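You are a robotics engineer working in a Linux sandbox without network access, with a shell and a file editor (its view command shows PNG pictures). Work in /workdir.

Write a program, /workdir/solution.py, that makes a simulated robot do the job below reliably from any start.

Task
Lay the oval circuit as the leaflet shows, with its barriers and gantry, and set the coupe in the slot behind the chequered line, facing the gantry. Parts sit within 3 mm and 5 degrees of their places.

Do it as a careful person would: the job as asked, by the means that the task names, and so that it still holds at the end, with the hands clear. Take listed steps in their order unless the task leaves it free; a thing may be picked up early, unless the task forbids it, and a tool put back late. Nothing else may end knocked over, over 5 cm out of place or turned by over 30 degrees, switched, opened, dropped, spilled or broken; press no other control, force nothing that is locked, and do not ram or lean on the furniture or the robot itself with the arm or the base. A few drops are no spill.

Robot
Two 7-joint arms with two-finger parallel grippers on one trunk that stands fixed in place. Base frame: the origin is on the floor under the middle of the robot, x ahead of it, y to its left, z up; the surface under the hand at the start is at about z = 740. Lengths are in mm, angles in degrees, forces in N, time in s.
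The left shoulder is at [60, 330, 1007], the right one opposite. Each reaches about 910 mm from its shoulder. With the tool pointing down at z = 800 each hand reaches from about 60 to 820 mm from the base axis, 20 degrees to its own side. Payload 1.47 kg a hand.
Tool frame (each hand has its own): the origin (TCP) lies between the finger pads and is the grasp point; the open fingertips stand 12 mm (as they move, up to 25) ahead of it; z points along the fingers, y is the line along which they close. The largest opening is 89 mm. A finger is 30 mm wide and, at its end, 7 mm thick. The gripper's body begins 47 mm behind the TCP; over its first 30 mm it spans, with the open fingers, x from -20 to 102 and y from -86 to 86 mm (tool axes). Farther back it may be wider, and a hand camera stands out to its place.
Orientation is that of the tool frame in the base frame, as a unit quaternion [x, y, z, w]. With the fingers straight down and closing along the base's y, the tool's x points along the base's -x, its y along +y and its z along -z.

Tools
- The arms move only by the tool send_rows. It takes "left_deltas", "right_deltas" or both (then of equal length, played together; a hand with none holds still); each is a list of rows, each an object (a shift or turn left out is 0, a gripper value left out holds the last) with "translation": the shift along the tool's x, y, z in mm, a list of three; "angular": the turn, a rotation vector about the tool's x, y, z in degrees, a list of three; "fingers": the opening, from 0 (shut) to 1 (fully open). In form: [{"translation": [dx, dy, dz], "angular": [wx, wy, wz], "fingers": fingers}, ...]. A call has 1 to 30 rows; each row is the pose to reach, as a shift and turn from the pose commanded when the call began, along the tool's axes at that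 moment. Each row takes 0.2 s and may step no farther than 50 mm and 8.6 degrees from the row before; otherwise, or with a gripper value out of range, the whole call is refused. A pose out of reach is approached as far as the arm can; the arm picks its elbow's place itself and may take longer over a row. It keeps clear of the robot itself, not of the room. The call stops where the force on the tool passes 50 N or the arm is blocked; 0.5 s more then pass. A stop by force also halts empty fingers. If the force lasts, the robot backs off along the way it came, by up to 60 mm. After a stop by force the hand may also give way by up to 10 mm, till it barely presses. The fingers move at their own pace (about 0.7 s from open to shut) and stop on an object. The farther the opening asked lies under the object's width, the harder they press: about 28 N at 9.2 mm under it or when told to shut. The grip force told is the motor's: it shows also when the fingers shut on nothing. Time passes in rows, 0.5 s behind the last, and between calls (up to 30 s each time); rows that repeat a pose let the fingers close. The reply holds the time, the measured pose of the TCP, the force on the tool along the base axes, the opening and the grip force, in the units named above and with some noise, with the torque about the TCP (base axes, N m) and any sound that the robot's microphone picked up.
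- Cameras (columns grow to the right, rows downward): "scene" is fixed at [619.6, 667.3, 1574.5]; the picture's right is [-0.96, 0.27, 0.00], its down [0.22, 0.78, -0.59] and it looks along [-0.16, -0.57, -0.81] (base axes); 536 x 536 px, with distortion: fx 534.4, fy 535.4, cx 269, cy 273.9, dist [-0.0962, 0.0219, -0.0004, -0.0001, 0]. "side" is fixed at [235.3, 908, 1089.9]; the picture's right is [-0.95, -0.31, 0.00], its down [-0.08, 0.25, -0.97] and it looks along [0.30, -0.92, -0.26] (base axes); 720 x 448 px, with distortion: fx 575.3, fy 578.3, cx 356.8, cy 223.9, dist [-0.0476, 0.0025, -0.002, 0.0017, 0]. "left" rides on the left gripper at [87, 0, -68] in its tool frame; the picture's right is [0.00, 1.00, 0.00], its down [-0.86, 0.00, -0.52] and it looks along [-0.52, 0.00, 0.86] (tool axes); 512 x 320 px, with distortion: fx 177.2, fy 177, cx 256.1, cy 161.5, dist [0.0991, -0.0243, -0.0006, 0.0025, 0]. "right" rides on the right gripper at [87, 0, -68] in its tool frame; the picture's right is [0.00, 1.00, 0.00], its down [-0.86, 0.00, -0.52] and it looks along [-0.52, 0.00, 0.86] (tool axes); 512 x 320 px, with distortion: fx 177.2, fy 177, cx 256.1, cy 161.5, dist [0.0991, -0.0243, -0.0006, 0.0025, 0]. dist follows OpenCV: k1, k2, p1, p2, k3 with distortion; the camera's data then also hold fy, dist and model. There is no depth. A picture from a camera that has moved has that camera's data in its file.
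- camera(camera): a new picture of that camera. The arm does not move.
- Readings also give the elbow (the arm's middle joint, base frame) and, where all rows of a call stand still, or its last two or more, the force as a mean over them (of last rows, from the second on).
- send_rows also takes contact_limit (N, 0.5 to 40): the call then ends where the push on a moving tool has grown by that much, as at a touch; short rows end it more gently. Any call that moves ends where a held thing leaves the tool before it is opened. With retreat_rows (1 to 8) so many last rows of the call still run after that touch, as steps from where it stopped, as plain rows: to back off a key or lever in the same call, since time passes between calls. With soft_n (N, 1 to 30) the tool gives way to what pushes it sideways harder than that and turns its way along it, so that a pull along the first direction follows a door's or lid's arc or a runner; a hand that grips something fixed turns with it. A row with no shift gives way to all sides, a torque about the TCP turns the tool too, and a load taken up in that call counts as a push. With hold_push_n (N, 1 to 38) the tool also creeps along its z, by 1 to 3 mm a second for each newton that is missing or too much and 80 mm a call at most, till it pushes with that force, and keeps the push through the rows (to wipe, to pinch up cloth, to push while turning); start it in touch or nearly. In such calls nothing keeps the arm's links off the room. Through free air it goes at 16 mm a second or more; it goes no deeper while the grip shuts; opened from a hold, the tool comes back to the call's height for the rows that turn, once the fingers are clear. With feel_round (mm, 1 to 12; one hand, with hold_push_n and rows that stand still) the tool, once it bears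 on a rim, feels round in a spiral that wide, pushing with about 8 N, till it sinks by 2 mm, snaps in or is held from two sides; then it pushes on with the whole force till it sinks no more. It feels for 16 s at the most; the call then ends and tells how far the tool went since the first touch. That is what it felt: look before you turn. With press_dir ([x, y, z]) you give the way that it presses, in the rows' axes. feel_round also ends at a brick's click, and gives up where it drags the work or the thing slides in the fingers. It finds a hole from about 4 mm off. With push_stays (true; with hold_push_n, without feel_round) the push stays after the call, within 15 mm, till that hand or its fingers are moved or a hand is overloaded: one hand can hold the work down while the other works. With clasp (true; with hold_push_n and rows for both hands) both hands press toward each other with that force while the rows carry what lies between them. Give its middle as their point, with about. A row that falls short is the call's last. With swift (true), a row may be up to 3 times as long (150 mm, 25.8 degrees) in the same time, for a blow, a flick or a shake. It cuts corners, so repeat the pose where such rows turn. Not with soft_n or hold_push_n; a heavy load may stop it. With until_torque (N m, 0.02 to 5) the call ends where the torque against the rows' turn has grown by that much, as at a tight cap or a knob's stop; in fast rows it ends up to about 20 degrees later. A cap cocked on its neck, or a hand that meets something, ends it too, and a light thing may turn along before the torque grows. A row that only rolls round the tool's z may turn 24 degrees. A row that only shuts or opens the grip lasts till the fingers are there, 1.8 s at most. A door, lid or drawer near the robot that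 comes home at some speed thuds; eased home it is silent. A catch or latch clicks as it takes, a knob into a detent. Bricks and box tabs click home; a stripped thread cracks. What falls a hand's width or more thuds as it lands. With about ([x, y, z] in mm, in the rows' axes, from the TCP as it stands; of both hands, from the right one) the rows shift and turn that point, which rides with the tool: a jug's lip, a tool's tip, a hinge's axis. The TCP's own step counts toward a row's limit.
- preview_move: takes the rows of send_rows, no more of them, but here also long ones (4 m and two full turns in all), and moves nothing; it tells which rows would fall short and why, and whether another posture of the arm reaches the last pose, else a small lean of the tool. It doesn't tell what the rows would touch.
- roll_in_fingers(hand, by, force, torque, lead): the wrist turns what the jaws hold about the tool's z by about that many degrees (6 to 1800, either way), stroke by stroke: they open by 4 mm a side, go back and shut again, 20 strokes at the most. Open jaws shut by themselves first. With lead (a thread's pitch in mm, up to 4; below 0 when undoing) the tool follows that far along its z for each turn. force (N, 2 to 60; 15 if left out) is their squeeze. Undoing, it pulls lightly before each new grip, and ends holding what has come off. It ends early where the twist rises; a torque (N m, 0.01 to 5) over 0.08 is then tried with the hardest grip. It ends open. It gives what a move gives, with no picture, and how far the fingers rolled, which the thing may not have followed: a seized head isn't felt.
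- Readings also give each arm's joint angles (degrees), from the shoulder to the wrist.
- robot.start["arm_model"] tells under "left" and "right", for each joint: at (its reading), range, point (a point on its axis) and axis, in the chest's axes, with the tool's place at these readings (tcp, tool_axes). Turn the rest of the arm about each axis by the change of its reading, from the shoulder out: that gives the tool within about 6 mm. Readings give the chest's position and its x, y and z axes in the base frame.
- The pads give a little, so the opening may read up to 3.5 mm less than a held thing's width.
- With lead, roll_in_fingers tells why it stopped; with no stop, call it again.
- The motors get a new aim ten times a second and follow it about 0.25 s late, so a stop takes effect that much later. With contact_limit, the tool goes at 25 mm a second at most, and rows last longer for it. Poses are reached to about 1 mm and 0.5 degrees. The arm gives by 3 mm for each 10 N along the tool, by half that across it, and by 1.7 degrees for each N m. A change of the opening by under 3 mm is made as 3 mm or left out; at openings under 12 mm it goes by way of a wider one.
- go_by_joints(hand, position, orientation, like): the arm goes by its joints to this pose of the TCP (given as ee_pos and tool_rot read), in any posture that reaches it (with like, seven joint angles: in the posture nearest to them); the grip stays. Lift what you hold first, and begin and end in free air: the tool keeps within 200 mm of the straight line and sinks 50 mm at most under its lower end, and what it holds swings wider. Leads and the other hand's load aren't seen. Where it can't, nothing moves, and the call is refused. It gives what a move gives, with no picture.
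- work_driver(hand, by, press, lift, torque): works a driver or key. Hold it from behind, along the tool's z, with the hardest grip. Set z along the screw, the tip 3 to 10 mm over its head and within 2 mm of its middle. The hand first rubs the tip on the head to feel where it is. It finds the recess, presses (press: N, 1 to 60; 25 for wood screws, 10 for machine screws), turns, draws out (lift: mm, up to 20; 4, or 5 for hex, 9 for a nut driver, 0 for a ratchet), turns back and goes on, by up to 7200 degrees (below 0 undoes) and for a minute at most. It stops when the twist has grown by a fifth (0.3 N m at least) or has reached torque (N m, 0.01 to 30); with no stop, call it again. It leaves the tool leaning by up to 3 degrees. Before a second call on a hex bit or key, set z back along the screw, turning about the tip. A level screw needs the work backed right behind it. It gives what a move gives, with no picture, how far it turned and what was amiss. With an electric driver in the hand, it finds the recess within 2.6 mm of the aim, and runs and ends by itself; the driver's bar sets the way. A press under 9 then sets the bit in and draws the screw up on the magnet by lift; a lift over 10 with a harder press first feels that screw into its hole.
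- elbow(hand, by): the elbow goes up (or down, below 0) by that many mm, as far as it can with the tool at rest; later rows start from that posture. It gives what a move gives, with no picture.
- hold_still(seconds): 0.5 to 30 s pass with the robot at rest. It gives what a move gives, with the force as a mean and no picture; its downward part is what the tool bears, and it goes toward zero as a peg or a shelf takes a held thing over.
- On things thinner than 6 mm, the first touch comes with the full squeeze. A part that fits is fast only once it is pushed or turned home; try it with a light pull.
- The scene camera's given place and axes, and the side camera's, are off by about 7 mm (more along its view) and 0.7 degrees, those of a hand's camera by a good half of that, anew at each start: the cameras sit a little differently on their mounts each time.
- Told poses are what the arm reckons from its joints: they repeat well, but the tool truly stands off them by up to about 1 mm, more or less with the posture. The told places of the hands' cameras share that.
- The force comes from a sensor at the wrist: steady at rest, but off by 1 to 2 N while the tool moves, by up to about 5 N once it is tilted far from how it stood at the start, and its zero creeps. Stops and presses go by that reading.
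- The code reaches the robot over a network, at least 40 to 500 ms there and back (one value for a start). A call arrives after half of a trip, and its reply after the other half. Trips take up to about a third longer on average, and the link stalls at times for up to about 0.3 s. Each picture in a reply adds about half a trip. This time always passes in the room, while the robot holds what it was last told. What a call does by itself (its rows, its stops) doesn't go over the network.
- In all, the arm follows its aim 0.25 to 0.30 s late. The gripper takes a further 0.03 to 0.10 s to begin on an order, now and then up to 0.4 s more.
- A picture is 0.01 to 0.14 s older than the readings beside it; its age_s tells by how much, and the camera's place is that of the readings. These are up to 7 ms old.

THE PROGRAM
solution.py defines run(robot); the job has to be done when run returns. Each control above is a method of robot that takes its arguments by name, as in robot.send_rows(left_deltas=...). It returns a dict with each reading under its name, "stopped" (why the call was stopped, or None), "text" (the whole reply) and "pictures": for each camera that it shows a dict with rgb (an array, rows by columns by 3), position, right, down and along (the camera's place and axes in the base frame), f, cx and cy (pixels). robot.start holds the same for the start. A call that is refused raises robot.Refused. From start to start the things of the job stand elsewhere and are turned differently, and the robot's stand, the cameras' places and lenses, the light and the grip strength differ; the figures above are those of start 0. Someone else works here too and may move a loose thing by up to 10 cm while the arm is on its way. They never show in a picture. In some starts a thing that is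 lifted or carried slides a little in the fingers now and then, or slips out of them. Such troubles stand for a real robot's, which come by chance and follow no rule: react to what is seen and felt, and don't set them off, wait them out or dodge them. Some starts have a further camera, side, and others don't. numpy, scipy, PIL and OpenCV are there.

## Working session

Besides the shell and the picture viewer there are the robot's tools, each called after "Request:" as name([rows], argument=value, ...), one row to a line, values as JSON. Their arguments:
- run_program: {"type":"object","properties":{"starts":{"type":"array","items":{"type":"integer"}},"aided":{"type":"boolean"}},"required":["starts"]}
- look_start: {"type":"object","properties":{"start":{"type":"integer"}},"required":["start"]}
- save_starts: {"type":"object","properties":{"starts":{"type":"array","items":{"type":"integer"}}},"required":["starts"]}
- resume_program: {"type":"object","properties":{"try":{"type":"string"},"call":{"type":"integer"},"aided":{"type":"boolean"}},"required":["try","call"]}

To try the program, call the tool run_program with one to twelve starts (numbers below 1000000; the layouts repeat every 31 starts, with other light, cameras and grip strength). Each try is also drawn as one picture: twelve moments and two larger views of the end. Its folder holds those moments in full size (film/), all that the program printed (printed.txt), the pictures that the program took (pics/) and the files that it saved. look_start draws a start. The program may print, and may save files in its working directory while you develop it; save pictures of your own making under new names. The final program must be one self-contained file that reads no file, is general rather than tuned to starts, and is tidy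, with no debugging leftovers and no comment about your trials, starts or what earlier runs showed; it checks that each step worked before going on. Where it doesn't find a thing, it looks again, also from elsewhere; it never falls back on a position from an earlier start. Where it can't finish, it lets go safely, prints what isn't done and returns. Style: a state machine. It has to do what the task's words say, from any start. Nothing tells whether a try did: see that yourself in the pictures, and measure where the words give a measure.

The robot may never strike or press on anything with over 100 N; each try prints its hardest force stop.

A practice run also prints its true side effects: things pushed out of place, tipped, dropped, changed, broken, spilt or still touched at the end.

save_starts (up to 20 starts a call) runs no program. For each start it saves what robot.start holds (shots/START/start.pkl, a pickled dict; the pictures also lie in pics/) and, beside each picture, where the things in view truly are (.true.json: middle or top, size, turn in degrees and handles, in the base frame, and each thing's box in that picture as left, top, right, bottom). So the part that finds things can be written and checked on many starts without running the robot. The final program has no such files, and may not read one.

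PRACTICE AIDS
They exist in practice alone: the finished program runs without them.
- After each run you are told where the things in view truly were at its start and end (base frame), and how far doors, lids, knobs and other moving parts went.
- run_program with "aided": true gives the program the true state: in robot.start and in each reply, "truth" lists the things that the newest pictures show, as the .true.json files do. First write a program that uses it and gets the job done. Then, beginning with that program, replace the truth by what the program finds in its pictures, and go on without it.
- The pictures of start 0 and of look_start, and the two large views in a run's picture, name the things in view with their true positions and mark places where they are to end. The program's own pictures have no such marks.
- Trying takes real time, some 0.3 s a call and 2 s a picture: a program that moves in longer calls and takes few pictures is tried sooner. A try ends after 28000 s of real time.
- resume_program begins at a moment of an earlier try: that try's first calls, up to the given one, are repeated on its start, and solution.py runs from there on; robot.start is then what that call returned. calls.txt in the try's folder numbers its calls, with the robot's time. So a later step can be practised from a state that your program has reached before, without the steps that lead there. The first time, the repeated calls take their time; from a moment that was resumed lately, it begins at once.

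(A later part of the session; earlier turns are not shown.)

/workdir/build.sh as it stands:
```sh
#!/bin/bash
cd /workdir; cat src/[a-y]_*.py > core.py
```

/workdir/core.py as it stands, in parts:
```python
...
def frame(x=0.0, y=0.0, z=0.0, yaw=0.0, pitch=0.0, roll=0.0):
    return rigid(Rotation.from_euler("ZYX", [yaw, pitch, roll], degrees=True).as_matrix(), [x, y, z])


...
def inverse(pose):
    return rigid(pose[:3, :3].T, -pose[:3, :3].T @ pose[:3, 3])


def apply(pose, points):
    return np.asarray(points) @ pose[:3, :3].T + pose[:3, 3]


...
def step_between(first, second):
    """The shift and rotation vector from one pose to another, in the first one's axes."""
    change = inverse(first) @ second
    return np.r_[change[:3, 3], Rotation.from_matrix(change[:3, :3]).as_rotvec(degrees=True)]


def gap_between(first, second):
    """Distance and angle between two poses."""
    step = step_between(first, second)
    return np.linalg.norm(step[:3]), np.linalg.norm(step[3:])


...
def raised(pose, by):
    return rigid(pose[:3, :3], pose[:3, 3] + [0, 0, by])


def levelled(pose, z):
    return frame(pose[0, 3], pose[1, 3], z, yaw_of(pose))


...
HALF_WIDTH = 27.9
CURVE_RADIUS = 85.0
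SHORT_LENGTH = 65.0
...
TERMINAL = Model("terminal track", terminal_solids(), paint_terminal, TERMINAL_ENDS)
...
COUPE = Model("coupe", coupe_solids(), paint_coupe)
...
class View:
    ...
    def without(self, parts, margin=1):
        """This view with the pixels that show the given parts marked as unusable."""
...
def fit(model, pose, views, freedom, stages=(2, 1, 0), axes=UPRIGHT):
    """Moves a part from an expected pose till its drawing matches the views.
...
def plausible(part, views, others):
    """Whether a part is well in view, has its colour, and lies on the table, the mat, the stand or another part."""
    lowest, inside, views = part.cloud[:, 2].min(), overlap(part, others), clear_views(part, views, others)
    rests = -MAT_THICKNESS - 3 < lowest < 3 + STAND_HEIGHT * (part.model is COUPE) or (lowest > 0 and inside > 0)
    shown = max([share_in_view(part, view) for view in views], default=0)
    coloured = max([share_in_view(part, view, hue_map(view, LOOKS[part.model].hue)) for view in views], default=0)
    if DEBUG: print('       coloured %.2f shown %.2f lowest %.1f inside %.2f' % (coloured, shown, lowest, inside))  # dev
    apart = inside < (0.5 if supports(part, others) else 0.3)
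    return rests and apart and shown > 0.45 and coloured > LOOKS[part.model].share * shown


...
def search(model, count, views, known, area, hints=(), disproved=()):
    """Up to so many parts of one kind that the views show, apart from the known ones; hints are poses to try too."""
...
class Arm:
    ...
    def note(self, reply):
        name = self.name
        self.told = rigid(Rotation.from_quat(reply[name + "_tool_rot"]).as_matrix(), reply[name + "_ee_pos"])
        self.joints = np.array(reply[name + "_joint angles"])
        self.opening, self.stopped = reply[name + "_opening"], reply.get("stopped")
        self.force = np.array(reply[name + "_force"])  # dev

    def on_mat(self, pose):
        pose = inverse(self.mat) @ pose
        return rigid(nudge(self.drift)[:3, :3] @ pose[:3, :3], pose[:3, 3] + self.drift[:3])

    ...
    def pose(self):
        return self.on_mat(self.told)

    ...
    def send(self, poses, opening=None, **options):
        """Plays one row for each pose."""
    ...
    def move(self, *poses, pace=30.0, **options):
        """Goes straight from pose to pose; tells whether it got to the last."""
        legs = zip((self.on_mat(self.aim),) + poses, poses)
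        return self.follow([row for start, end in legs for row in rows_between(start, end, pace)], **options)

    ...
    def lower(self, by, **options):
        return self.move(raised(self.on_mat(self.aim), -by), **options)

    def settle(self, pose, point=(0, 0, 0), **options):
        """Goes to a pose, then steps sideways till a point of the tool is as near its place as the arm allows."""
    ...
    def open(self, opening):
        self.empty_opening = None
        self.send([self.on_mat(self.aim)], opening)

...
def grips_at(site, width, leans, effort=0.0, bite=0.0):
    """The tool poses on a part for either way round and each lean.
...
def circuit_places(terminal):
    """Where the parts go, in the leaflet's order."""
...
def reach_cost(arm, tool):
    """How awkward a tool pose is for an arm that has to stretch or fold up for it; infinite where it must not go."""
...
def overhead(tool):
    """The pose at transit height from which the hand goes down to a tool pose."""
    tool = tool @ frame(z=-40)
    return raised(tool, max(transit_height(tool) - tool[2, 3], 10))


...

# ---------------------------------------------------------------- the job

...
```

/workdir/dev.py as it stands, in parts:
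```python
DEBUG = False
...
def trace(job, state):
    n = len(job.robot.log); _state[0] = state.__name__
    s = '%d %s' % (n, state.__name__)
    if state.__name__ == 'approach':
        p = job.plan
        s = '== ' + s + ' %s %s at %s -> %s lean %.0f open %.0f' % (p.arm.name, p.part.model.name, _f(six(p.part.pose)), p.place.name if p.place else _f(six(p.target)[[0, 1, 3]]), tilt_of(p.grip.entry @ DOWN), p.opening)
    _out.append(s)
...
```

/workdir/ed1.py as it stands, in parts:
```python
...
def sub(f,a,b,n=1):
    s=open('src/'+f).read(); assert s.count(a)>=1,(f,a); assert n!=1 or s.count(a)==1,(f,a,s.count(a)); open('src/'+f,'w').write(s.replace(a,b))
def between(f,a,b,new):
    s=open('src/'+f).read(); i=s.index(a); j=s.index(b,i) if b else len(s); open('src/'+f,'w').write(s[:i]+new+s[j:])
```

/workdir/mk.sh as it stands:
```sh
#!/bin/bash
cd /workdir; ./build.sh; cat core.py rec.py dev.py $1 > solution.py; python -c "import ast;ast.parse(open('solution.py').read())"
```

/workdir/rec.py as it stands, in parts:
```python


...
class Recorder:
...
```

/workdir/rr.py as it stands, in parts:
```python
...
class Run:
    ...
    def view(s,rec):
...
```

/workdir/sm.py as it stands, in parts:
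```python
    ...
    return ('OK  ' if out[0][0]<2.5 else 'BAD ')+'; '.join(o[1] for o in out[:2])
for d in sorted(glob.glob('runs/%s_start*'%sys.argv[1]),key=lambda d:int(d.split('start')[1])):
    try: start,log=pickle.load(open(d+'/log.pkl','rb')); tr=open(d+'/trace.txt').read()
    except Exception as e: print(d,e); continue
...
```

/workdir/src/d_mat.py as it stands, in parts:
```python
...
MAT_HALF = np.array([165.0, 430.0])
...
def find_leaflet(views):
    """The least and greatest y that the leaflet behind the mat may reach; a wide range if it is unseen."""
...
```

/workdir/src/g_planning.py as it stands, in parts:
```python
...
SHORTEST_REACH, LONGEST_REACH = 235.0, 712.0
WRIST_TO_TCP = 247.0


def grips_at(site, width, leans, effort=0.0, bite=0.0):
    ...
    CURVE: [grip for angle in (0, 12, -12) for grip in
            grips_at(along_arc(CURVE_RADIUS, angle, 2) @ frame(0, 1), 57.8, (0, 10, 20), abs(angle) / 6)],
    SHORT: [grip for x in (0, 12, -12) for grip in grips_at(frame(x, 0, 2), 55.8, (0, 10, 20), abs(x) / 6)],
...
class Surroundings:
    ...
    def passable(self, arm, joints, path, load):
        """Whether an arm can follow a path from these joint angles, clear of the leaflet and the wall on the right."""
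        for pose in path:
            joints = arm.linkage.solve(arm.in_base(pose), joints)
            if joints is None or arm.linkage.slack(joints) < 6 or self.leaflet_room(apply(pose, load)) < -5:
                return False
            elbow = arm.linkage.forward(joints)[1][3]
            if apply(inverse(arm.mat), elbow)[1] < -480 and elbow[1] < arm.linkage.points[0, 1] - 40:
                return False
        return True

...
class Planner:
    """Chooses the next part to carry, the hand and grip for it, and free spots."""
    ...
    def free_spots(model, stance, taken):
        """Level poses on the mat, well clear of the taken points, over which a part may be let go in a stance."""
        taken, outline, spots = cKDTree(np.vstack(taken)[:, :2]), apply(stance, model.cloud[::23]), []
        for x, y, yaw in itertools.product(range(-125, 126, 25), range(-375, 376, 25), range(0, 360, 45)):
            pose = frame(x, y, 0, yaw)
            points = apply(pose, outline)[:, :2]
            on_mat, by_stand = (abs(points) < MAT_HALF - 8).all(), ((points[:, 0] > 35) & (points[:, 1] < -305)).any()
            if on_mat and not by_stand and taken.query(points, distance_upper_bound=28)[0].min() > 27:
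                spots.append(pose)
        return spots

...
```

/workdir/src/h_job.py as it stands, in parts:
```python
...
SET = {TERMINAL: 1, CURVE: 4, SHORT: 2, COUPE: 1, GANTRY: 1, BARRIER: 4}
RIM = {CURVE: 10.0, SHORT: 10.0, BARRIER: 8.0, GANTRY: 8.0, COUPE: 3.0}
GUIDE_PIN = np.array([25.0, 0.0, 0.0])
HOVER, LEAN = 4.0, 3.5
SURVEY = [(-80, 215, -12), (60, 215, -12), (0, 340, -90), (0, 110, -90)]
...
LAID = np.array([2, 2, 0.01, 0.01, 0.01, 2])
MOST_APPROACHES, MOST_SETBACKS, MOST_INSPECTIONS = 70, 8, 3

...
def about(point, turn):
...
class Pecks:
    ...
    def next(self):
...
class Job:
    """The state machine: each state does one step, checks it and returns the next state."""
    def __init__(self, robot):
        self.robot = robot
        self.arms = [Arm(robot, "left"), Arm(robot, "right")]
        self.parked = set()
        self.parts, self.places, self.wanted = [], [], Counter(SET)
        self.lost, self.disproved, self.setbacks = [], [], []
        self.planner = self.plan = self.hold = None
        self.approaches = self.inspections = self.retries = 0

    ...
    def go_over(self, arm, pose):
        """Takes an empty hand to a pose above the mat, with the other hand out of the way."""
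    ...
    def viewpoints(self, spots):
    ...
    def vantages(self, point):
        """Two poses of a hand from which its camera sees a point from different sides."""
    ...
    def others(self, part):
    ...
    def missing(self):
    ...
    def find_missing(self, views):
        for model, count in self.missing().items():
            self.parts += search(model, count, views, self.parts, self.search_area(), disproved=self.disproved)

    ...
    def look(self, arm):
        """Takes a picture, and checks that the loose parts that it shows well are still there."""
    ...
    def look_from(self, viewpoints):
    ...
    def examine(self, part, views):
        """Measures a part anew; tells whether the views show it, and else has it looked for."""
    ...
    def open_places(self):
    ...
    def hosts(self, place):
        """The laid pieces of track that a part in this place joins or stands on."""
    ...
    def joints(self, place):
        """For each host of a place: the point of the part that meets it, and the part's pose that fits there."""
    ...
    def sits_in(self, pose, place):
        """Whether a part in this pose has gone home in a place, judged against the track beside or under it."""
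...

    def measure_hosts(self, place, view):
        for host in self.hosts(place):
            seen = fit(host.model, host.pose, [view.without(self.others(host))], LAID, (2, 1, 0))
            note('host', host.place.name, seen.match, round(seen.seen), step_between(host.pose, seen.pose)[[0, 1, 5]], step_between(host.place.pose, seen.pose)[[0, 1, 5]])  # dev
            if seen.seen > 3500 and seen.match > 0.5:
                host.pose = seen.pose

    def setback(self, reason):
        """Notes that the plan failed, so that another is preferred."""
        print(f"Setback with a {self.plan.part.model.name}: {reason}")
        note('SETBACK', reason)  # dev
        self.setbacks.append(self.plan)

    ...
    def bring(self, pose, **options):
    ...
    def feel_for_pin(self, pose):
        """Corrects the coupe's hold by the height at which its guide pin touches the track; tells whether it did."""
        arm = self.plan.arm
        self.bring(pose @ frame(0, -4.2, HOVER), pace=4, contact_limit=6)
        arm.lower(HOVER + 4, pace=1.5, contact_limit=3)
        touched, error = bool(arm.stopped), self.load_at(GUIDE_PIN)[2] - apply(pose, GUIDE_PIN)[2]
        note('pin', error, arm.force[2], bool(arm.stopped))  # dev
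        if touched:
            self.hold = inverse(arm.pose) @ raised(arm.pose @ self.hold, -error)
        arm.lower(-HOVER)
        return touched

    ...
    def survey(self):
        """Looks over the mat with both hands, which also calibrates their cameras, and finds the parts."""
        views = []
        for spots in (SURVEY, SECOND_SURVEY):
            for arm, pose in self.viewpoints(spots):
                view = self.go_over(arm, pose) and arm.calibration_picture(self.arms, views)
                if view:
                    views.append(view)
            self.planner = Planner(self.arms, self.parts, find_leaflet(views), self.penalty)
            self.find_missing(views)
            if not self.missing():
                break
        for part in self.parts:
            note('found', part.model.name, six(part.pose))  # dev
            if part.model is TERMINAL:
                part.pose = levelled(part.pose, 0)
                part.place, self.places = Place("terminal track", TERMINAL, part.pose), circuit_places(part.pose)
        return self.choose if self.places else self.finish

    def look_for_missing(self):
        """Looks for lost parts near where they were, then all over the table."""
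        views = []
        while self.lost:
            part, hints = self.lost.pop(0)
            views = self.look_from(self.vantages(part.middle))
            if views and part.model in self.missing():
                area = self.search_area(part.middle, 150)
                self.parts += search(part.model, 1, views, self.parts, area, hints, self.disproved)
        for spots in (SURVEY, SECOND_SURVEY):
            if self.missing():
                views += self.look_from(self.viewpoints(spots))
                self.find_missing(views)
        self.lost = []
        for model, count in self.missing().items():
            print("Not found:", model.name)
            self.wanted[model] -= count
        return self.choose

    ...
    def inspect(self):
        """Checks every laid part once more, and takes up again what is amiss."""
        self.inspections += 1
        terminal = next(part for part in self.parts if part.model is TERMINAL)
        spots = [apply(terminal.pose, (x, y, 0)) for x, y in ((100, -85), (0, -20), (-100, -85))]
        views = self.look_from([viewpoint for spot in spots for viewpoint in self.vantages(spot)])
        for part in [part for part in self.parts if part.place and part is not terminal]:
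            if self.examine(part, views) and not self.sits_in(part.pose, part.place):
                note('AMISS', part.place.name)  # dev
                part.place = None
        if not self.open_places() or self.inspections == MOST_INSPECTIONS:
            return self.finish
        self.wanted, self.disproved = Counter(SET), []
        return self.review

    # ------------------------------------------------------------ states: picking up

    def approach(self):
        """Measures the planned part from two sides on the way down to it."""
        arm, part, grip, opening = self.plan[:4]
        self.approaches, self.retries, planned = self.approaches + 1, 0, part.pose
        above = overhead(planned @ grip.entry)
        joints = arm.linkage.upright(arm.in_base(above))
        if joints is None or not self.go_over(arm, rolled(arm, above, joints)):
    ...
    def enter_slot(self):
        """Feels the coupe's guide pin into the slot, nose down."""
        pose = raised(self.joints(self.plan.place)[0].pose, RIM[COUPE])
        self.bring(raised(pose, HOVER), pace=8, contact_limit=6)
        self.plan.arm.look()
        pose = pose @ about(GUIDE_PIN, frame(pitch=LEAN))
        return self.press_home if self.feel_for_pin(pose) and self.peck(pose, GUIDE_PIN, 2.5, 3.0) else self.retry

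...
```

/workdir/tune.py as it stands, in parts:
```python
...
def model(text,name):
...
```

```bash
cd /workdir; cat > w1.py <<'E'
"""final deviation of parts as measured by the program (from records) and rigid fit"""
import sys,glob,pickle,re,numpy as np
src=open('core.py').read()
exec(src.split('# ---------------------------------------------------------------- the job')[0].replace("if DEBUG","if 0"))
for d in sorted(sum([glob.glob('runs/%s_start*'%r) for r in sys.argv[1:]],[])):
    try: tr=open(d+'/trace.txt').read()
    except: continue
    num=lambda s:np.array(s.split(),float)
    t=num(re.search(r'found terminal track \[(.*?)\]',tr).group(1))
    T=frame(t[0],t[1],0,t[3]); places=circuit_places(T)
    last=tr[tr.rfind(' inspect'):]
    P=[];Q=[];N=[]
    for m in re.finditer(r'examine (\w[\w ]*?) [\d.]+ \d+ \[(.*?)\]',last):
        p=num(m.group(2)); pl=min([q for q in places if q.model.name==m.group(1)],key=lambda q:np.linalg.norm(q.pose[:2,3]-p[:2]))
        P.append(p[:2]);Q.append(pl.pose[:2,3]);N.append(pl.name)
    if not P: continue
    P=np.array(P);Q=np.array(Q);e=np.linalg.norm(P-Q,axis=1)
    c=Q.mean(0);A=np.zeros((2*len(P),3));A[0::2,0]=1;A[1::2,1]=1;A[0::2,2]=-(Q-c)[:,1];A[1::2,2]=(Q-c)[:,0]
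    x=np.linalg.lstsq(A,(P-Q).ravel(),rcond=None)[0];r=np.linalg.norm(((P-Q).ravel()-A@x).reshape(-1,2),axis=1)
    print(d[5:],len(P),'max %.1f %s'%(e.max(),N[e.argmax()]),'| rigid %.1f %.1f %.2fdeg'%(x[0],x[1],np.degrees(x[2])),'| left %.1f'%r.max())
E
./mk.sh; python w1.py 022 023 025
```

```text
022_start155 12 max 1.0 near right curve | rigid 0.4 -0.2 0.17deg | left 0.6
022_start158 12 max 2.5 gantry | rigid 0.8 -0.1 -0.01deg | left 1.7
022_start160 12 max 1.5 right short straight | rigid 0.6 0.1 -0.16deg | left 1.1
022_start162 12 max 1.1 far right barrier | rigid 0.5 0.2 0.07deg | left 0.7
022_start165 12 max 0.8 gantry | rigid -0.2 0.1 -0.16deg | left 0.8
022_start167 12 max 1.3 right short straight | rigid 0.4 0.4 0.07deg | left 1.1
022_start178 12 max 2.1 left short straight | rigid 0.6 -0.6 0.13deg | left 1.1
022_start180 12 max 1.5 near right barrier | rigid 0.3 -0.4 0.17deg | left 0.8
022_start182 11 max 1.0 coupe | rigid 0.4 0.1 0.14deg | left 0.6
022_start183 11 max 4.9 left short straight | rigid 0.3 0.9 -0.06deg | left 3.9
022_start184 12 max 2.0 left short straight | rigid 0.5 -0.3 -0.01deg | left 2.2
022_start185 12 max 1.5 near right barrier | rigid 0.3 -0.1 0.17deg | left 1.2
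023_start156 12 max 1.3 far left barrier | rigid 0.6 0.2 -0.08deg | left 1.0
023_start157 12 max 1.5 coupe | rigid 0.4 -0.2 -0.06deg | left 1.2
023_start159 12 max 1.1 far left barrier | rigid 0.5 0.2 -0.01deg | left 1.0
023_start161 12 max 0.7 far right barrier | rigid 0.3 0.1 -0.03deg | left 0.8
023_start163 12 max 1.9 left short straight | rigid 0.6 -0.1 -0.05deg | left 1.9
023_start164 12 max 1.5 near right barrier | rigid 0.5 0.1 0.13deg | left 1.2
023_start165 12 max 1.3 coupe | rigid -0.0 0.1 -0.03deg | left 1.3
023_start166 12 max 1.3 near left barrier | rigid 0.5 0.2 -0.06deg | left 0.7
023_start168 12 max 1.2 near left barrier | rigid 0.3 0.2 -0.14deg | left 0.8
023_start180 12 max 1.2 right short straight | rigid 0.1 -0.2 0.04deg | left 0.9
023_start182 12 max 1.3 near right barrier | rigid 0.6 0.0 0.07deg | left 1.0
023_start183 12 max 2.2 left short straight | rigid 0.4 0.4 -0.01deg | left 1.8
025_start205 12 max 1.2 far right barrier | rigid 0.3 -0.0 0.05deg | left 0.8
025_start211 12 max 1.5 gantry | rigid 0.3 -0.1 0.13deg | left 1.4
025_start212 12 max 3.3 left short straight | rigid -1.5 0.5 -0.53deg | left 2.4
025_start213 12 max 1.4 right short straight | rigid 0.2 -0.1 0.19deg | left 1.1
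025_start214 12 max 1.6 left short straight | rigid 0.2 -0.3 0.08deg | left 1.2
025_start215 12 max 4.6 left short straight | rigid 0.3 0.5 -0.26deg | left 3.7
025_start216 12 max 1.7 left short straight | rigid 0.7 -0.0 0.08deg | left 1.6
025_start217 12 max 1.4 near right barrier | rigid 0.5 0.1 0.10deg | left 0.9
025_start218 12 max 1.7 near right barrier | rigid 0.5 -0.2 0.30deg | left 1.0
025_start219 12 max 1.7 near right barrier | rigid 0.3 0.7 -0.06deg | left 0.9
025_start220 12 max 0.8 near right barrier | rigid 0.1 0.2 0.01deg | left 0.9
025_start221 12 max 1.1 left short straight | rigid 0.4 -0.0 0.01deg | left 1.1
```

```bash
cd /workdir; cat src/d_mat.py; cat src/c_vision.py; cat ed1.py
```

```text
# ---------------------------------------------------------------- the work mat
# All places are given in the mat's frame: origin in the middle of its top, y along its length.

NOMINAL_MAT = frame(560, 0, 746)
MAT_HALF = np.array([165.0, 430.0])
MAT_THICKNESS = 6.0
GRID = 50
TABLE_EDGE = -195.0
LEAFLET_FOOT, LEAFLET_WIDTH, LEAFLET_SLOPE = 172.0, 420.0, np.radians(57)


def greenness(image):
    return (image[..., 1] - np.maximum(image[..., 0], image[..., 2])) / (image[..., 1] + 20)


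def balance(view):
    """Takes the camera's brightness and colour cast out of a view, going by the mat."""
    smooth = blur(view.image, 1.5)
    mat = view.usable & (greenness(smooth) > 0.12)
    if mat.sum() > 500:
        view.image *= MAT_COLOUR / np.median(smooth[mat], 0)


def top_down(views, maps, xs, ys, heights):
    """The views' mean, on a level raster, of the least that their maps show at these heights; 0 where none sees it."""
    layers = [np.stack(np.broadcast_arrays(xs[:, None], ys[None, :], float(z)), -1) for z in heights]
    total, weight = 0.0, 1e-3
    for view, values in zip(views, maps):
        rays = layers[0] - view.pose[:3, 3]
        pixels = [np.float32(view.pixels(points)) for points in layers]
        steep = (rays[..., 2] ** 2 / (rays ** 2).sum(-1)) ** 2
        share = steep * cv2.remap(np.float32(view.usable), pixels[0], None, cv2.INTER_NEAREST)
        total = total + share * np.min([cv2.remap(values, at, None, cv2.INTER_LINEAR) for at in pixels], 0)
        weight = weight + share
    return np.float32(total / weight)


def find_mat(views, near, reach, turns):
    """The pose, within reach of the given one, at which the mat's outline covers most green; None if unseen."""
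    maps = [np.clip((greenness(blur(view.image, 1.0)) - 0.08) * 20, -0.6, 1) for view in views]
    cell, best = 3.0, (0.08, None)
    xs, ys = (np.arange(-half - reach, half + reach + 1, cell) for half in MAT_HALF)
    size = tuple(np.rint(2 * MAT_HALF[::-1] / cell).astype(int))
    poses = [view.pose for view in views]
    for turn in turns:
        guess = near @ frame(yaw=turn)
        for view, pose in zip(views, poses):
            view.pose = inverse(guess) @ pose
        green = top_down(views, maps, xs, ys, [0])
        score = cv2.matchTemplate(green, np.ones(size[::-1], np.float32), cv2.TM_CCORR) / np.prod(size)
        i, j = np.unravel_index(score.argmax(), score.shape)
        if score[i, j] > best[0]:
            best = score[i, j], guess @ frame(i * cell - reach - cell / 2, j * cell - reach - cell / 2)
    for view, pose in zip(views, poses):
        view.pose = pose
    return best[1]


def find_leaflet(views):
    """The least and greatest y that the leaflet behind the mat may reach; a wide range if it is unseen."""
    images = [blur(view.image, 1.5) + 4 for view in views]
    maps = [np.clip((0.10 - (image[..., 0] - image[..., 2]) / image.sum(2)) / 0.03, -1, 1) for image in images]
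    ys, count = np.arange(-420, 421, 4.0), int(LEAFLET_WIDTH / 4)
    paper = np.mean([top_down(views, maps, np.array([LEAFLET_FOOT + 33 + z / np.tan(LEAFLET_SLOPE)]), ys, [z])[0]
                     for z in range(15, 50, 5)], 0)
    score = np.convolve(paper, np.ones(count) / count, "same")
    likely = ys[score > score.max() - 0.02] if score.max() > 0.5 else np.array([-100, 100])
    return likely.min() - LEAFLET_WIDTH / 2 - 10, likely.max() + LEAFLET_WIDTH / 2 + 10


def grid_samples():
    """Points on the mat's printed grid, away from its crossings, and the lines' directions there."""
    last = MAT_HALF // GRID * GRID
    points, directions = [], []
    for axis in (0, 1):
        for line in np.arange(-last[axis], last[axis] + 1, GRID):
            for along in np.arange(2.5 - last[1 - axis], last[1 - axis], 5):
                if abs((along + GRID / 2) % GRID - GRID / 2) > 4:
                    points.append((along, line, 0) if axis else (line, along, 0))
                    directions.append((1, 0, 0) if axis else (0, 1, 0))
    return np.array(points), np.array(directions)


GRID_POINTS, GRID_DIRECTIONS = grid_samples()


def trace_grid(view, light, bare, reach):
    """Grid points in view, the pixels where their lines truly run, and the directions across the lines."""
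    pixels = view.pixels(GRID_POINTS)
    along = view.pixels(GRID_POINTS + GRID_DIRECTIONS) - pixels
    scale = np.linalg.norm(along, axis=1)
    cols, rows = np.clip(pixels, 0, np.array(bare.shape[::-1]) - 1).astype(int).T
    chosen = bare[rows, cols] & (scale > 0.2) & (np.linalg.norm(GRID_POINTS - view.pose[:3, 3], axis=1) < 400)
    pixels, along = pixels[chosen], along[chosen]
    across = along[:, ::-1] * [-1, 1] / scale[chosen, None]
    offsets = np.arange(-reach - 4, reach + 4.01, 0.25)
    probes = (pixels[:, None, None] + offsets[:, None, None] * across[:, None, None]
              + np.arange(-2, 3)[:, None] * along[:, None, None])
    profile = map_coordinates(light, [probes[..., 1], probes[..., 0]], order=1, mode="nearest").mean(2)
    ridge, offsets = -gaussian_filter1d(profile, 4.5, axis=1, order=2)[:, 16:-16], offsets[16:-16]
    peak = ridge.argmax(1)
    inside = (peak > 0) & (peak < len(offsets) - 1)
    peak = np.clip(peak, 1, len(offsets) - 2)
    before, top, after = (ridge[np.arange(len(peak)), peak + k] for k in (-1, 0, 1))
    offset = offsets[peak] + 0.125 * (before - after) / np.minimum(before - 2 * top + after, -1e-9)
    good = inside & (top > 0.3 * np.median(top)) if len(top) else inside
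    return GRID_POINTS[chosen][good], (pixels + offset[:, None] * across)[good], across[good]


def locate_camera(view, doubt, reaches):
    """Corrects a view's pose by the grid; tells how far off (mm) a point near the fingers may then be."""
    bare = np.uint8(view.usable & (greenness(blur(view.image, 1.5)) > 0.12))
    bare = cv2.erode(bare, np.ones((7, 7), np.uint8), borderValue=0) > 0
    light = np.log(np.maximum(view.image.mean(2), 0) + 5)
    expected, prior = view.pose, np.diag(1 / np.repeat(doubt, 3) ** 2)
    for reach in reaches:
        points, pixels, across = trace_grid(view, light, bare, reach)
        if len(points) < 30:
            view.pose = expected
            return np.inf
        for _ in range(6):
            local = apply(inverse(view.pose), points)
            error = ((pixels - project(view.lens, local)) * across).sum(1)
            pull = across * view.lens[:2] / local[:, 2:]
            pull = np.c_[pull, -(pull * local[:, :2]).sum(1) / local[:, 2]]
            jacobian = -np.c_[pull, np.radians(np.cross(local, pull))]
            noise = max(1.48 * np.median(abs(error)), 0.08)
            weighted = jacobian.T / (1 + (error / (2 * noise)) ** 2) / (2 * noise) ** 2
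            certainty = weighted @ jacobian + prior
            step = np.linalg.solve(certainty, weighted @ error - prior @ step_between(expected, view.pose))
            view.pose = view.pose @ nudge(step)
    if noise > 0.45:
        view.pose = expected
        return np.inf
    lever = np.c_[np.eye(3), np.radians(np.cross(np.eye(3), [0, 35, 110])).T]
    return np.sqrt(np.trace(lever @ np.linalg.solve(certainty, lever.T)))


# ---------------------------------------------------------------- pictures

def blur(image, sigma):
    return cv2.GaussianBlur(image, (0, 0), sigma, borderType=cv2.BORDER_REPLICATE).reshape(image.shape)


def project(lens, points):
    """Pixels of points given in the camera's axes; lens is (fx, fy, cx, cy)."""
    return points[..., :2] / np.maximum(points[..., 2:], 1e-3) * lens[:2] + lens[2:]


def fill(image, pixels, value):
    cv2.fillPoly(image, [np.rint(np.clip(pixels, -3e4, 3e4) * 16).astype(np.int32)], value, shift=4)


class View:
    """A picture freed of distortion, and the pose of its camera."""

    def __init__(self, picture):
        self.lens = np.array([picture["f"], picture.get("fy", picture["f"]), picture["cx"], picture["cy"]], float)
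        fx, fy, cx, cy = self.lens
        matrix = np.array([[fx, 0, cx], [0, fy, cy], [0, 0, 1]])
        height, width = picture["rgb"].shape[:2]
        u, v = cv2.initUndistortRectifyMap(matrix, np.array(picture.get("dist", [0] * 5), float), None, matrix,
                                           (width, height), cv2.CV_32F)
        self.image = cv2.remap(np.float32(picture["rgb"]), u, v, cv2.INTER_CUBIC, borderMode=cv2.BORDER_REPLICATE)
        self.usable = (u > 1) & (u < width - 2) & (v > 1) & (v < height - 2)
        axes = Rotation.from_matrix(np.array([picture["right"], picture["down"], picture["along"]]).T)
        self.told = rigid(axes.as_matrix(), picture["position"])
        self.pose = self.told

    def pixels(self, points):
        return project(self.lens, apply(inverse(self.pose), points))

    def without(self, parts, margin=1):
        """This view with the pixels that show the given parts marked as unusable."""
        mask = np.zeros(self.usable.shape, np.uint8)
        for part in parts:
            for solid in part.model.solids:
                points = apply(inverse(self.pose) @ part.pose, solid.points)
                if points[:, 2].min() > 5:
                    pixels = project(self.lens, points)
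                    for face in solid.faces:
                        fill(mask, pixels[face], 1)
        view = copy.copy(self)
        view.usable = self.usable & (cv2.dilate(mask, np.ones((2 * margin + 1,) * 2, np.uint8)) == 0)
        return view


def render(model, pose, lens, shape):
    """Rows, columns, covered shares, points (in the part's axes) and normals of the pixels that show a part."""
    nearness, faces, first = np.zeros(shape, np.float32), np.zeros(shape, np.int32), 0
    for solid in model.solids:
        points = apply(pose, solid.points)
        pixels = project(lens, points)
        low = np.maximum(np.floor(pixels.min(0)), 0).astype(int)
        high = np.minimum(np.ceil(pixels.max(0)) + 1, shape[::-1]).astype(int)
        if (high > low).all():
            normals = solid.normals @ pose[:3, :3].T
            offsets = solid.offsets + normals @ pose[:3, 3]
            sides = len(offsets) - solid.caps
            reach = np.linalg.norm(points, axis=1)
            order = sorted(np.flatnonzero(offsets < -0.5), key=lambda i: (i >= sides, -reach[solid.faces[i]].mean()))
            index = np.zeros((high - low)[::-1], np.int32)
            for i in order:
                fill(index, pixels[solid.faces[i]] - low, int(i) + 1)
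            rows, cols = np.nonzero(index)
            index = index[rows, cols] - 1
            rows, cols = rows + low[1], cols + low[0]
            plane = (normals / np.minimum(offsets, -0.5)[:, None])[index]
            near = plane[:, 0] * (cols - lens[2]) / lens[0] + plane[:, 1] * (rows - lens[3]) / lens[1] + plane[:, 2]
            near = np.clip(near, 1 / points[:, 2].max(), 1 / points[:, 2].min())
            front = near > nearness[rows, cols]
            nearness[rows[front], cols[front]] = near[front]
            faces[rows[front], cols[front]] = index[front] + first
        first += len(solid.offsets)
    rows, cols = np.nonzero(nearness)
    inner = cv2.erode(np.uint8(nearness > 0), cv2.getStructuringElement(cv2.MORPH_CROSS, (3, 3)))
    rays = np.c_[(cols - lens[2]) / lens[0], (rows - lens[3]) / lens[1], np.ones(len(rows))]
    points = apply(inverse(pose), rays / nearness[rows, cols][:, None])
    return rows, cols, 0.5 + 0.5 * inner[rows, cols], points, model.normals[faces[rows, cols]]


def contrast(nominal, found):
    """How strongly the differences between a part's paints show in the colours found for them; 1 is in full."""
    nominal = nominal - nominal.mean(0)
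    return ((nominal * found).mean() + 100) / ((nominal ** 2).mean() + 100)


Comparison = namedtuple("Comparison", "hessian gradient match seen")


def compare(model, pose, view, softness, show=None):
    """Draws a part into a view; tells how well that matches and which move of the part would match better."""
    pose = inverse(view.pose) @ pose
    corners = apply(pose, model.corners)
    if corners[:, 2].min() < 15:
        return None
    pixels, margin = project(view.lens, corners), 6 + 3 * softness
    low = np.maximum(pixels.min(0) - margin, 0).astype(int)
    high = np.minimum(pixels.max(0) + margin + 1, view.usable.shape[::-1]).astype(int)
    if (high - low < 12).any():
        return None
    window = slice(low[1], high[1]), slice(low[0], high[0])
    image, usable = view.image[window], view.usable[window]
    height, width = usable.shape
    fine = 2 if softness else 3 if height * width > 12000 else 5
    lens = np.r_[view.lens[:2] * fine, (view.lens[2:] - low + 0.5) * fine - 0.5]
    rows, cols, share, points, normals = render(model, pose, lens, (height * fine, width * fine))
    cells = rows // fine * width + cols // fine

    def layer(weights):
        return np.bincount(cells, weights * share, height * width).reshape(height, width).astype(np.float32) / fine ** 2

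    cover = layer(1)
    seen = float(cover[usable].sum())
    if seen < 25:
        return None
    paint = model.paint(*points.T, normals)
    paints = np.unique(paint)
    brightness = PALETTE.mean(1)[paint] / 100
    shades = list(normals.T) + [normals[:, 2] * (points[:, 2] / model.corners[:, 2].max() - 1)]
    shares = np.array([paint == p for p in paints] + [brightness * shade for shade in shades], np.float32)
    layers = np.dstack([layer(values) for values in shares])
    sharpness = np.hypot(0.6, softness)
    layers, alpha = blur(layers, sharpness), blur(cover, sharpness)[..., None]

    outside = np.float32(usable & (blur(cover, 1 + 0.7 * softness) < 0.04))[..., None]
    spread = 2 + softness
    ground = ((blur(image * outside, spread) + 0.01 * blur(image * outside, 3 * spread) + 1e-5 * MAT_COLOUR)
              / (blur(outside, spread) + 0.01 * blur(outside, 3 * spread) + 1e-5))
    mask = np.float32(usable)[..., None]
    if softness:
        image = blur(image * mask, softness) / (blur(mask, softness) + 1e-6)
    used = usable & (blur(cover, 1.2 + softness) > 0.03)
    mask = np.float32(used)[..., None]
    norm = blur(mask, 3 + 2 * softness)[used] + 1e-6

    def detail(stack):
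        return stack[used] - 0.9 * blur(stack * mask, 3 + 2 * softness)[used] / norm

    usual = np.vstack([PALETTE[paints], np.zeros((4, 3))])
    design, wanted = detail(layers), detail(image - (1 - alpha) * ground)
    weights = np.ones(len(design))
    stiffness = (0.3 + 3 * softness) * np.eye(len(usual))
    for _ in range(3):
        weighted = design.T * weights
        colours = np.linalg.solve(weighted @ design + stiffness, weighted @ wanted + stiffness @ usual)
        error = wanted - design @ colours
        size = np.linalg.norm(error, axis=1)
        noise = max(np.median(size), 4.0)
        weights = 1 / (1 + (size / (3.5 * noise)) ** 2)

    drawn = layers @ np.float32(colours)
    slope = [np.gradient(drawn, axis=axis) - ground * np.gradient(alpha, axis=axis) for axis in (1, 0)]
    place = blur(np.dstack([layer(c) for c in points.T] + [cover]), sharpness + 0.6)
    place = place[..., :3] / (place[..., 3:] + 1e-9)
    x, y, z = np.moveaxis(np.float32(apply(pose, place)), 2, 0)[..., None]
    along = [slope[0] * view.lens[0] / z, slope[1] * view.lens[1] / z]
    shift = np.float32(np.stack(along + [-(along[0] * x + along[1] * y) / z], -1) @ pose[:3, :3])
    turn = np.cross(place[:, :, None], shift) * np.float32(np.pi / 180)
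    jacobian = -detail(np.concatenate([shift, turn], -1).reshape(height, width, 18)).reshape(-1, 6)
    weighted = jacobian.T * np.repeat(weights, 3) / (3 * noise) ** 2

    actual = detail(image - ground)
    match = 1 - (error ** 2).sum() / ((actual ** 2).sum() + 1e-6)
    sample = np.flatnonzero(usable.ravel()[cells])[::7]
    match *= np.clip(contrast(PALETTE[paint[sample]], shares[:, sample].T @ colours) / 0.3, 0, 1)
    if show is not None: show.append((image, drawn + (1 - alpha) * ground, used, error, dict(zip(paints, colours))))  # dev
    return Comparison(weighted @ jacobian, weighted @ error.ravel(), match, seen)


Fit = namedtuple("Fit", "pose match seen")
FLAT = np.array([20, 20, 0.01, 0.01, 0.01, 30])
FREE = np.array([20, 20, 6, 10, 10, 30])


def fit(model, pose, views, freedom, stages=(2, 1, 0), axes=UPRIGHT):
    """Moves a part from an expected pose till its drawing matches the views.

    freedom tells how far off that pose may be, along and about the axes of a frame in which the part has the pose axes.
    """
    stiffness = np.kron(np.eye(2), axes[:3, :3]) / freedom[:, None]
    expected, prior = pose, stiffness.T @ stiffness
    for softness in stages:
        for _ in range(6):
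            results = [r for r in (compare(model, pose, view, softness) for view in views) if r]
            if not results:
                return Fit(pose, 0.0, 0.0)
            step = np.linalg.solve(prior + sum(r.hessian for r in results),
                                   sum(r.gradient for r in results) - prior @ step_between(expected, pose))
            step /= max(1.0, abs(step).max() / 4)
            pose = pose @ nudge(step)
            if abs(step).max() < 0.03 + 0.2 * softness:
                break
    seen = sum(r.seen for r in results)
    return Fit(pose, sum(r.match * r.seen for r in results) / seen, seen)

import re
def sub(f,a,b,n=1):
    s=open('src/'+f).read(); assert s.count(a)>=1,(f,a); assert n!=1 or s.count(a)==1,(f,a,s.count(a)); open('src/'+f,'w').write(s.replace(a,b))
def between(f,a,b,new):
    s=open('src/'+f).read(); i=s.index(a); j=s.index(b,i) if b else len(s); open('src/'+f,'w').write(s[:i]+new+s[j:])
```

```bash
cd /workdir; rm -rf src_old6; cp -r src src_old6; cat > e.py <<'E'
from ed1 import *
sub('h_job.py','''        self.bring(pose @ frame(0, -4.2, HOVER), pace=4, contact_limit=6)
        arm.lower(HOVER + 4, pace=1.5, contact_limit=3)
''','''        self.bring(raised(pose @ BESIDE_SLOT, 2 * HOVER), pace=8, contact_limit=6)
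        arm.look()
        self.bring(raised(pose @ BESIDE_SLOT, 2 * HOVER), pace=4, contact_limit=6)
        arm.lower(2 * HOVER + 4, pace=1.5, contact_limit=3)
''')
sub('h_job.py','''        pose = raised(self.joints(self.plan.place)[0].pose, RIM[COUPE])
        self.bring(raised(pose, HOVER), pace=8, contact_limit=6)
        self.plan.arm.look()
        pose = pose @ about(GUIDE_PIN, frame(pitch=LEAN))
''','''        pose = raised(self.joints(self.plan.place)[0].pose, RIM[COUPE]) @ about(GUIDE_PIN, frame(pitch=LEAN))
''')
sub('h_job.py','''GUIDE_PIN = np.array([25.0, 0.0, 0.0])
''','''GUIDE_PIN, BESIDE_SLOT = np.array([25.0, 0.0, 0.0]), frame(0, -4.2)
''')
sub('h_job.py','''        for model, count in self.missing().items():
            self.parts += search(''','''        for model, count in self.missing().items() if views else []:
            self.parts += search(''')
sub('h_job.py','''            self.planner = Planner(self.arms, self.parts, find_leaflet(views), self.penalty)
            self.find_missing(views)
''','''            if views:
                self.planner = Planner(self.arms, self.parts, find_leaflet(views), self.penalty)
                self.find_missing(views)
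''')
sub('h_job.py','''        for model, count in self.missing().items() if views else []:
            self.parts += search(''','''        for model, count in self.missing().items():
            self.parts += search(''')
sub('h_job.py','''                views += self.look_from(self.viewpoints(spots))
                self.find_missing(views)
''','''                views += self.look_from(self.viewpoints(spots))
                if views:
                    self.find_missing(views)
''')
sub('d_mat.py','''TABLE_EDGE = -195.0
''','''TABLE_EDGE, CLEAR_OF_WALL = -195.0, -480.0
STAND_CORNER = (35.0, -305.0)
''')
sub('g_planning.py','''if apply(inverse(arm.mat), elbow)[1] < -480 and''','''if apply(inverse(arm.mat), elbow)[1] < CLEAR_OF_WALL and''')
sub('g_planning.py','''            on_mat, by_stand = (abs(points) < MAT_HALF - 8).all(), ((points[:, 0] > 35) & (points[:, 1] < -305)).any()
''','''            on_mat = (abs(points) < MAT_HALF - 8).all()
            by_stand = ((points[:, 0] > STAND_CORNER[0]) & (points[:, 1] < STAND_CORNER[1])).any()
''')
E
python e.py; grep -n "def feel_for_pin" -A16 src/h_job.py; ./mk.sh; cat runs/025_start212/calls.txt | sed -n 345,356p | cut -c1-150
```

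```text
269:    def feel_for_pin(self, pose):
270-        """Corrects the coupe's hold by the height at which its guide pin touches the track; tells whether it did."""
271-        arm = self.plan.arm
272-        self.bring(raised(pose @ BESIDE_SLOT, 2 * HOVER), pace=8, contact_limit=6)
273-        arm.look()
274-        self.bring(raised(pose @ BESIDE_SLOT, 2 * HOVER), pace=4, contact_limit=6)
275-        arm.lower(2 * HOVER + 4, pace=1.5, contact_limit=3)
276-        touched, error = bool(arm.stopped), self.load_at(GUIDE_PIN)[2] - apply(pose, GUIDE_PIN)[2]
277-        note('pin', error, arm.force[2], bool(arm.stopped))  # dev
278-        if touched:
279-            self.hold = inverse(arm.pose) @ raised(arm.pose @ self.hold, -error)
280-        arm.lower(-HOVER)
281-        return touched
282-
283-    # ------------------------------------------------------------ states: finding out
284-
285-    def locate_mat(self):
345 539.5 s send_rows
346 541.1 s send_rows
347 542.1 s send_rows
348 542.2 s camera
349 548.2 s send_rows
350 550.0 s send_rows
351 550.0 s camera
352 554.7 s send_rows
353 554.7 s camera
354 555.8 s send_rows
355 557.6 s send_rows
356 558.4 s send_rows
```

```bash
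cd /workdir; cat > e.py <<'E'
from ed1 import *
sub('h_job.py','''        arm = self.plan.arm
        self.bring(raised(pose @ BESIDE_SLOT, 2 * HOVER), pace=8, contact_limit=6)
        arm.look()
        self.bring(raised(pose @ BESIDE_SLOT, 2 * HOVER), pace=4, contact_limit=6)
        arm.lower(2 * HOVER + 4, pace=1.5, contact_limit=3)
''','''        arm, beside_slot = self.plan.arm, pose @ frame(0, -4.2)
        self.bring(raised(beside_slot, 2 * HOVER), pace=8, contact_limit=6)
        arm.look()
        self.bring(raised(beside_slot, -4), pace=1.5, contact_limit=3)
''')
sub('h_job.py','''GUIDE_PIN, BESIDE_SLOT = np.array([25.0, 0.0, 0.0]), frame(0, -4.2)
''','''GUIDE_PIN = np.array([25.0, 0.0, 0.0])
''')
sub('h_job.py','MOST_INSPECTIONS = 70, 8, 3','MOST_INSPECTIONS = 70, 8, 4')
between('h_job.py','    def measure_hosts(self, place, view):','    def setback(','''    def follow_up(self, host, views):
        """Corrects a laid piece's pose, if the views show enough of it."""
        seen = fit(host.model, host.pose, [view.without(self.others(host)) for view in views], LAID, (2, 1, 0))
        note('host', host.place.name, seen.match, round(seen.seen), step_between(host.pose, seen.pose)[[0, 1, 5]], step_between(host.place.pose, seen.pose)[[0, 1, 5]])  # dev
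        if seen.seen > 3500 and seen.match > 0.5:
            host.pose = seen.pose

    def measure_hosts(self, place, view):
        for host in self.hosts(place):
            self.follow_up(host, [view])

    def stray_end(self):
        """The apex of the oval's end that has been nudged farther from its place, and the shift that it has had."""
        ends = []
        for side in (1, -1):
            apex = self.terminal.place.pose @ frame(side * (SHORT_LENGTH + CURVE_RADIUS), -CURVE_RADIUS, yaw=90)
            bend = [part for part in self.parts if part.place and gap_between(apex, part.place.pose)[0] < 100]
            ends.append((apex, np.mean([part.pose[:2, 3] - part.place.pose[:2, 3] for part in bend], 0)))
        note('ends', ends[0][1], ends[1][1])  # dev
        return max(ends, key=lambda end: np.linalg.norm(end[1]))

''')
sub('h_job.py','self.planner = self.plan = self.hold = None','self.terminal = self.planner = self.plan = self.hold = None')
sub('h_job.py','''                part.pose = levelled(part.pose, 0)
''','''                self.terminal, part.pose = part, levelled(part.pose, 0)
''')
between('h_job.py','        terminal = next(part for part in self.parts if part.model is TERMINAL)','    # ------------------------------------------------------------ states: picking up','''        spots = [apply(self.terminal.pose, (x, y, 0)) for x, y in ((100, -85), (0, -20), (-100, -85))]
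        views = self.look_from([viewpoint for spot in spots for viewpoint in self.vantages(spot)])
        self.follow_up(self.terminal, views)
        for part in [part for part in self.others(self.terminal) if part.place and self.examine(part, views)]:
            if not self.sits_in(part.pose, part.place):
                note('AMISS', part.place.name)  # dev
                part.place = None
        if self.inspections == MOST_INSPECTIONS:
            return self.finish
        if self.open_places():
            self.wanted, self.disproved = Counter(SET), []
            return self.review
        return self.straighten if np.linalg.norm(self.stray_end()[1]) > 1.8 else self.finish

    def straighten(self):
        """Grips the end of the oval that has been nudged, and draws it back to its place."""
        apex, shift = self.stray_end()
        width, choices = 2 * HALF_WIDTH + 2, itertools.product(self.arms, grips_at(apex @ frame(z=2), 56, [0]))
        arm, grip = min(choices, key=lambda choice: reach_cost(choice[0], choice[1].tool) + choice[1].tool[0, 0])
        entry = frame(*shift) @ grip.tool
        if self.go_over(arm, overhead(entry)):
            arm.look()
            arm.move(entry @ frame(z=-24), opening=width + 16)
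            if arm.move(entry, pace=5, contact_limit=6) and arm.grip(width):
                arm.settle(grip.tool, pace=1, contact_limit=12)
            arm.open(width + 16)
            arm.move(arm.on_mat(arm.aim) @ frame(z=-32), pace=12)
        return self.inspect

''')
E
python e.py; cat > ex9.py <<'E'

class DevJob(Job):
    faked = False
    def finish(self):
        if not self.faked and not self.open_places():
            self.faked = True
            rng = np.random.default_rng(int(abs(self.robot.start['left_ee_pos'][0]) * 10))
            side = rng.choice([1, -1]); a = rng.uniform(0, 6.28); r = rng.uniform(3, 6)
            d = r * np.array([np.cos(a), np.sin(a)])
            apex = self.terminal.place.pose @ frame(side * 150, -85, yaw=90)
            note('FAKE', side, d)
            self.stray_end = lambda: (frame(*d) @ apex, -d)
            self.straighten()
            del self.stray_end
            self.inspections = 0
            return self.inspect
        return Job.finish(self)
E
./mk.sh ex9.py; grep -n "def straighten" -A18 src/h_job.py
```

```text
386:    def straighten(self):
387-        """Grips the end of the oval that has been nudged, and draws it back to its place."""
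388-        apex, shift = self.stray_end()
389-        width, choices = 2 * HALF_WIDTH + 2, itertools.product(self.arms, grips_at(apex @ frame(z=2), 56, [0]))
390-        arm, grip = min(choices, key=lambda choice: reach_cost(choice[0], choice[1].tool) + choice[1].tool[0, 0])
391-        entry = frame(*shift) @ grip.tool
392-        if self.go_over(arm, overhead(entry)):
393-            arm.look()
394-            arm.move(entry @ frame(z=-24), opening=width + 16)
395-            if arm.move(entry, pace=5, contact_limit=6) and arm.grip(width):
396-                arm.settle(grip.tool, pace=1, contact_limit=12)
397-            arm.open(width + 16)
398-            arm.move(arm.on_mat(arm.aim) @ frame(z=-32), pace=12)
399-        return self.inspect
400-
401-    # ------------------------------------------------------------ states: picking up
402-
403-    def approach(self):
404-        """Measures the planned part from two sides on the way down to it."""
```

```bash
cd /workdir; cat > e.py <<'E'
from ed1 import *
between('h_job.py','        apex, shift = self.stray_end()\n        width','        return self.inspect\n\n    # ------------------------------------------------------------ states: picking up','''        apex, shift = self.stray_end()
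        grip = min(grips_at(apex @ frame(0, 1, 2), CURVE_SPAN, [0]), key=lambda grip: grip.tool[0, 0])
        arm, entry = min(self.arms, key=lambda arm: reach_cost(arm, grip.tool)), frame(*shift) @ grip.tool
        if self.go_over(arm, overhead(entry)):
            arm.look()
            arm.move(entry @ frame(z=-24), opening=grip.width + 16)
            if arm.move(entry, pace=5, contact_limit=6):
                arm.send([entry], grip.width - 12)
                arm.settle(grip.tool, pace=1, contact_limit=12)
                arm.open(grip.width + 16)
            arm.move(entry @ frame(z=-32), pace=12)
''')
sub('h_job.py','-CURVE_RADIUS, yaw=90)','-CURVE_RADIUS, yaw=90 * side)')
sub('g_planning.py','frame(0, 1), 57.8,','frame(0, 1), CURVE_SPAN,')
sub('g_planning.py','WRIST_TO_TCP = 247.0\n','WRIST_TO_TCP = 247.0\nCURVE_SPAN = 57.8\n')
E
python e.py; sed -i 's/frame(side \* 150, -85, yaw=90)/frame(side * 150, -85, yaw=90*side)/' ex9.py; ./mk.sh ex9.py; awk 'length>120 && !/# dev/{print FILENAME": "FNR}' src/*.py
```

```text
(no output)
```

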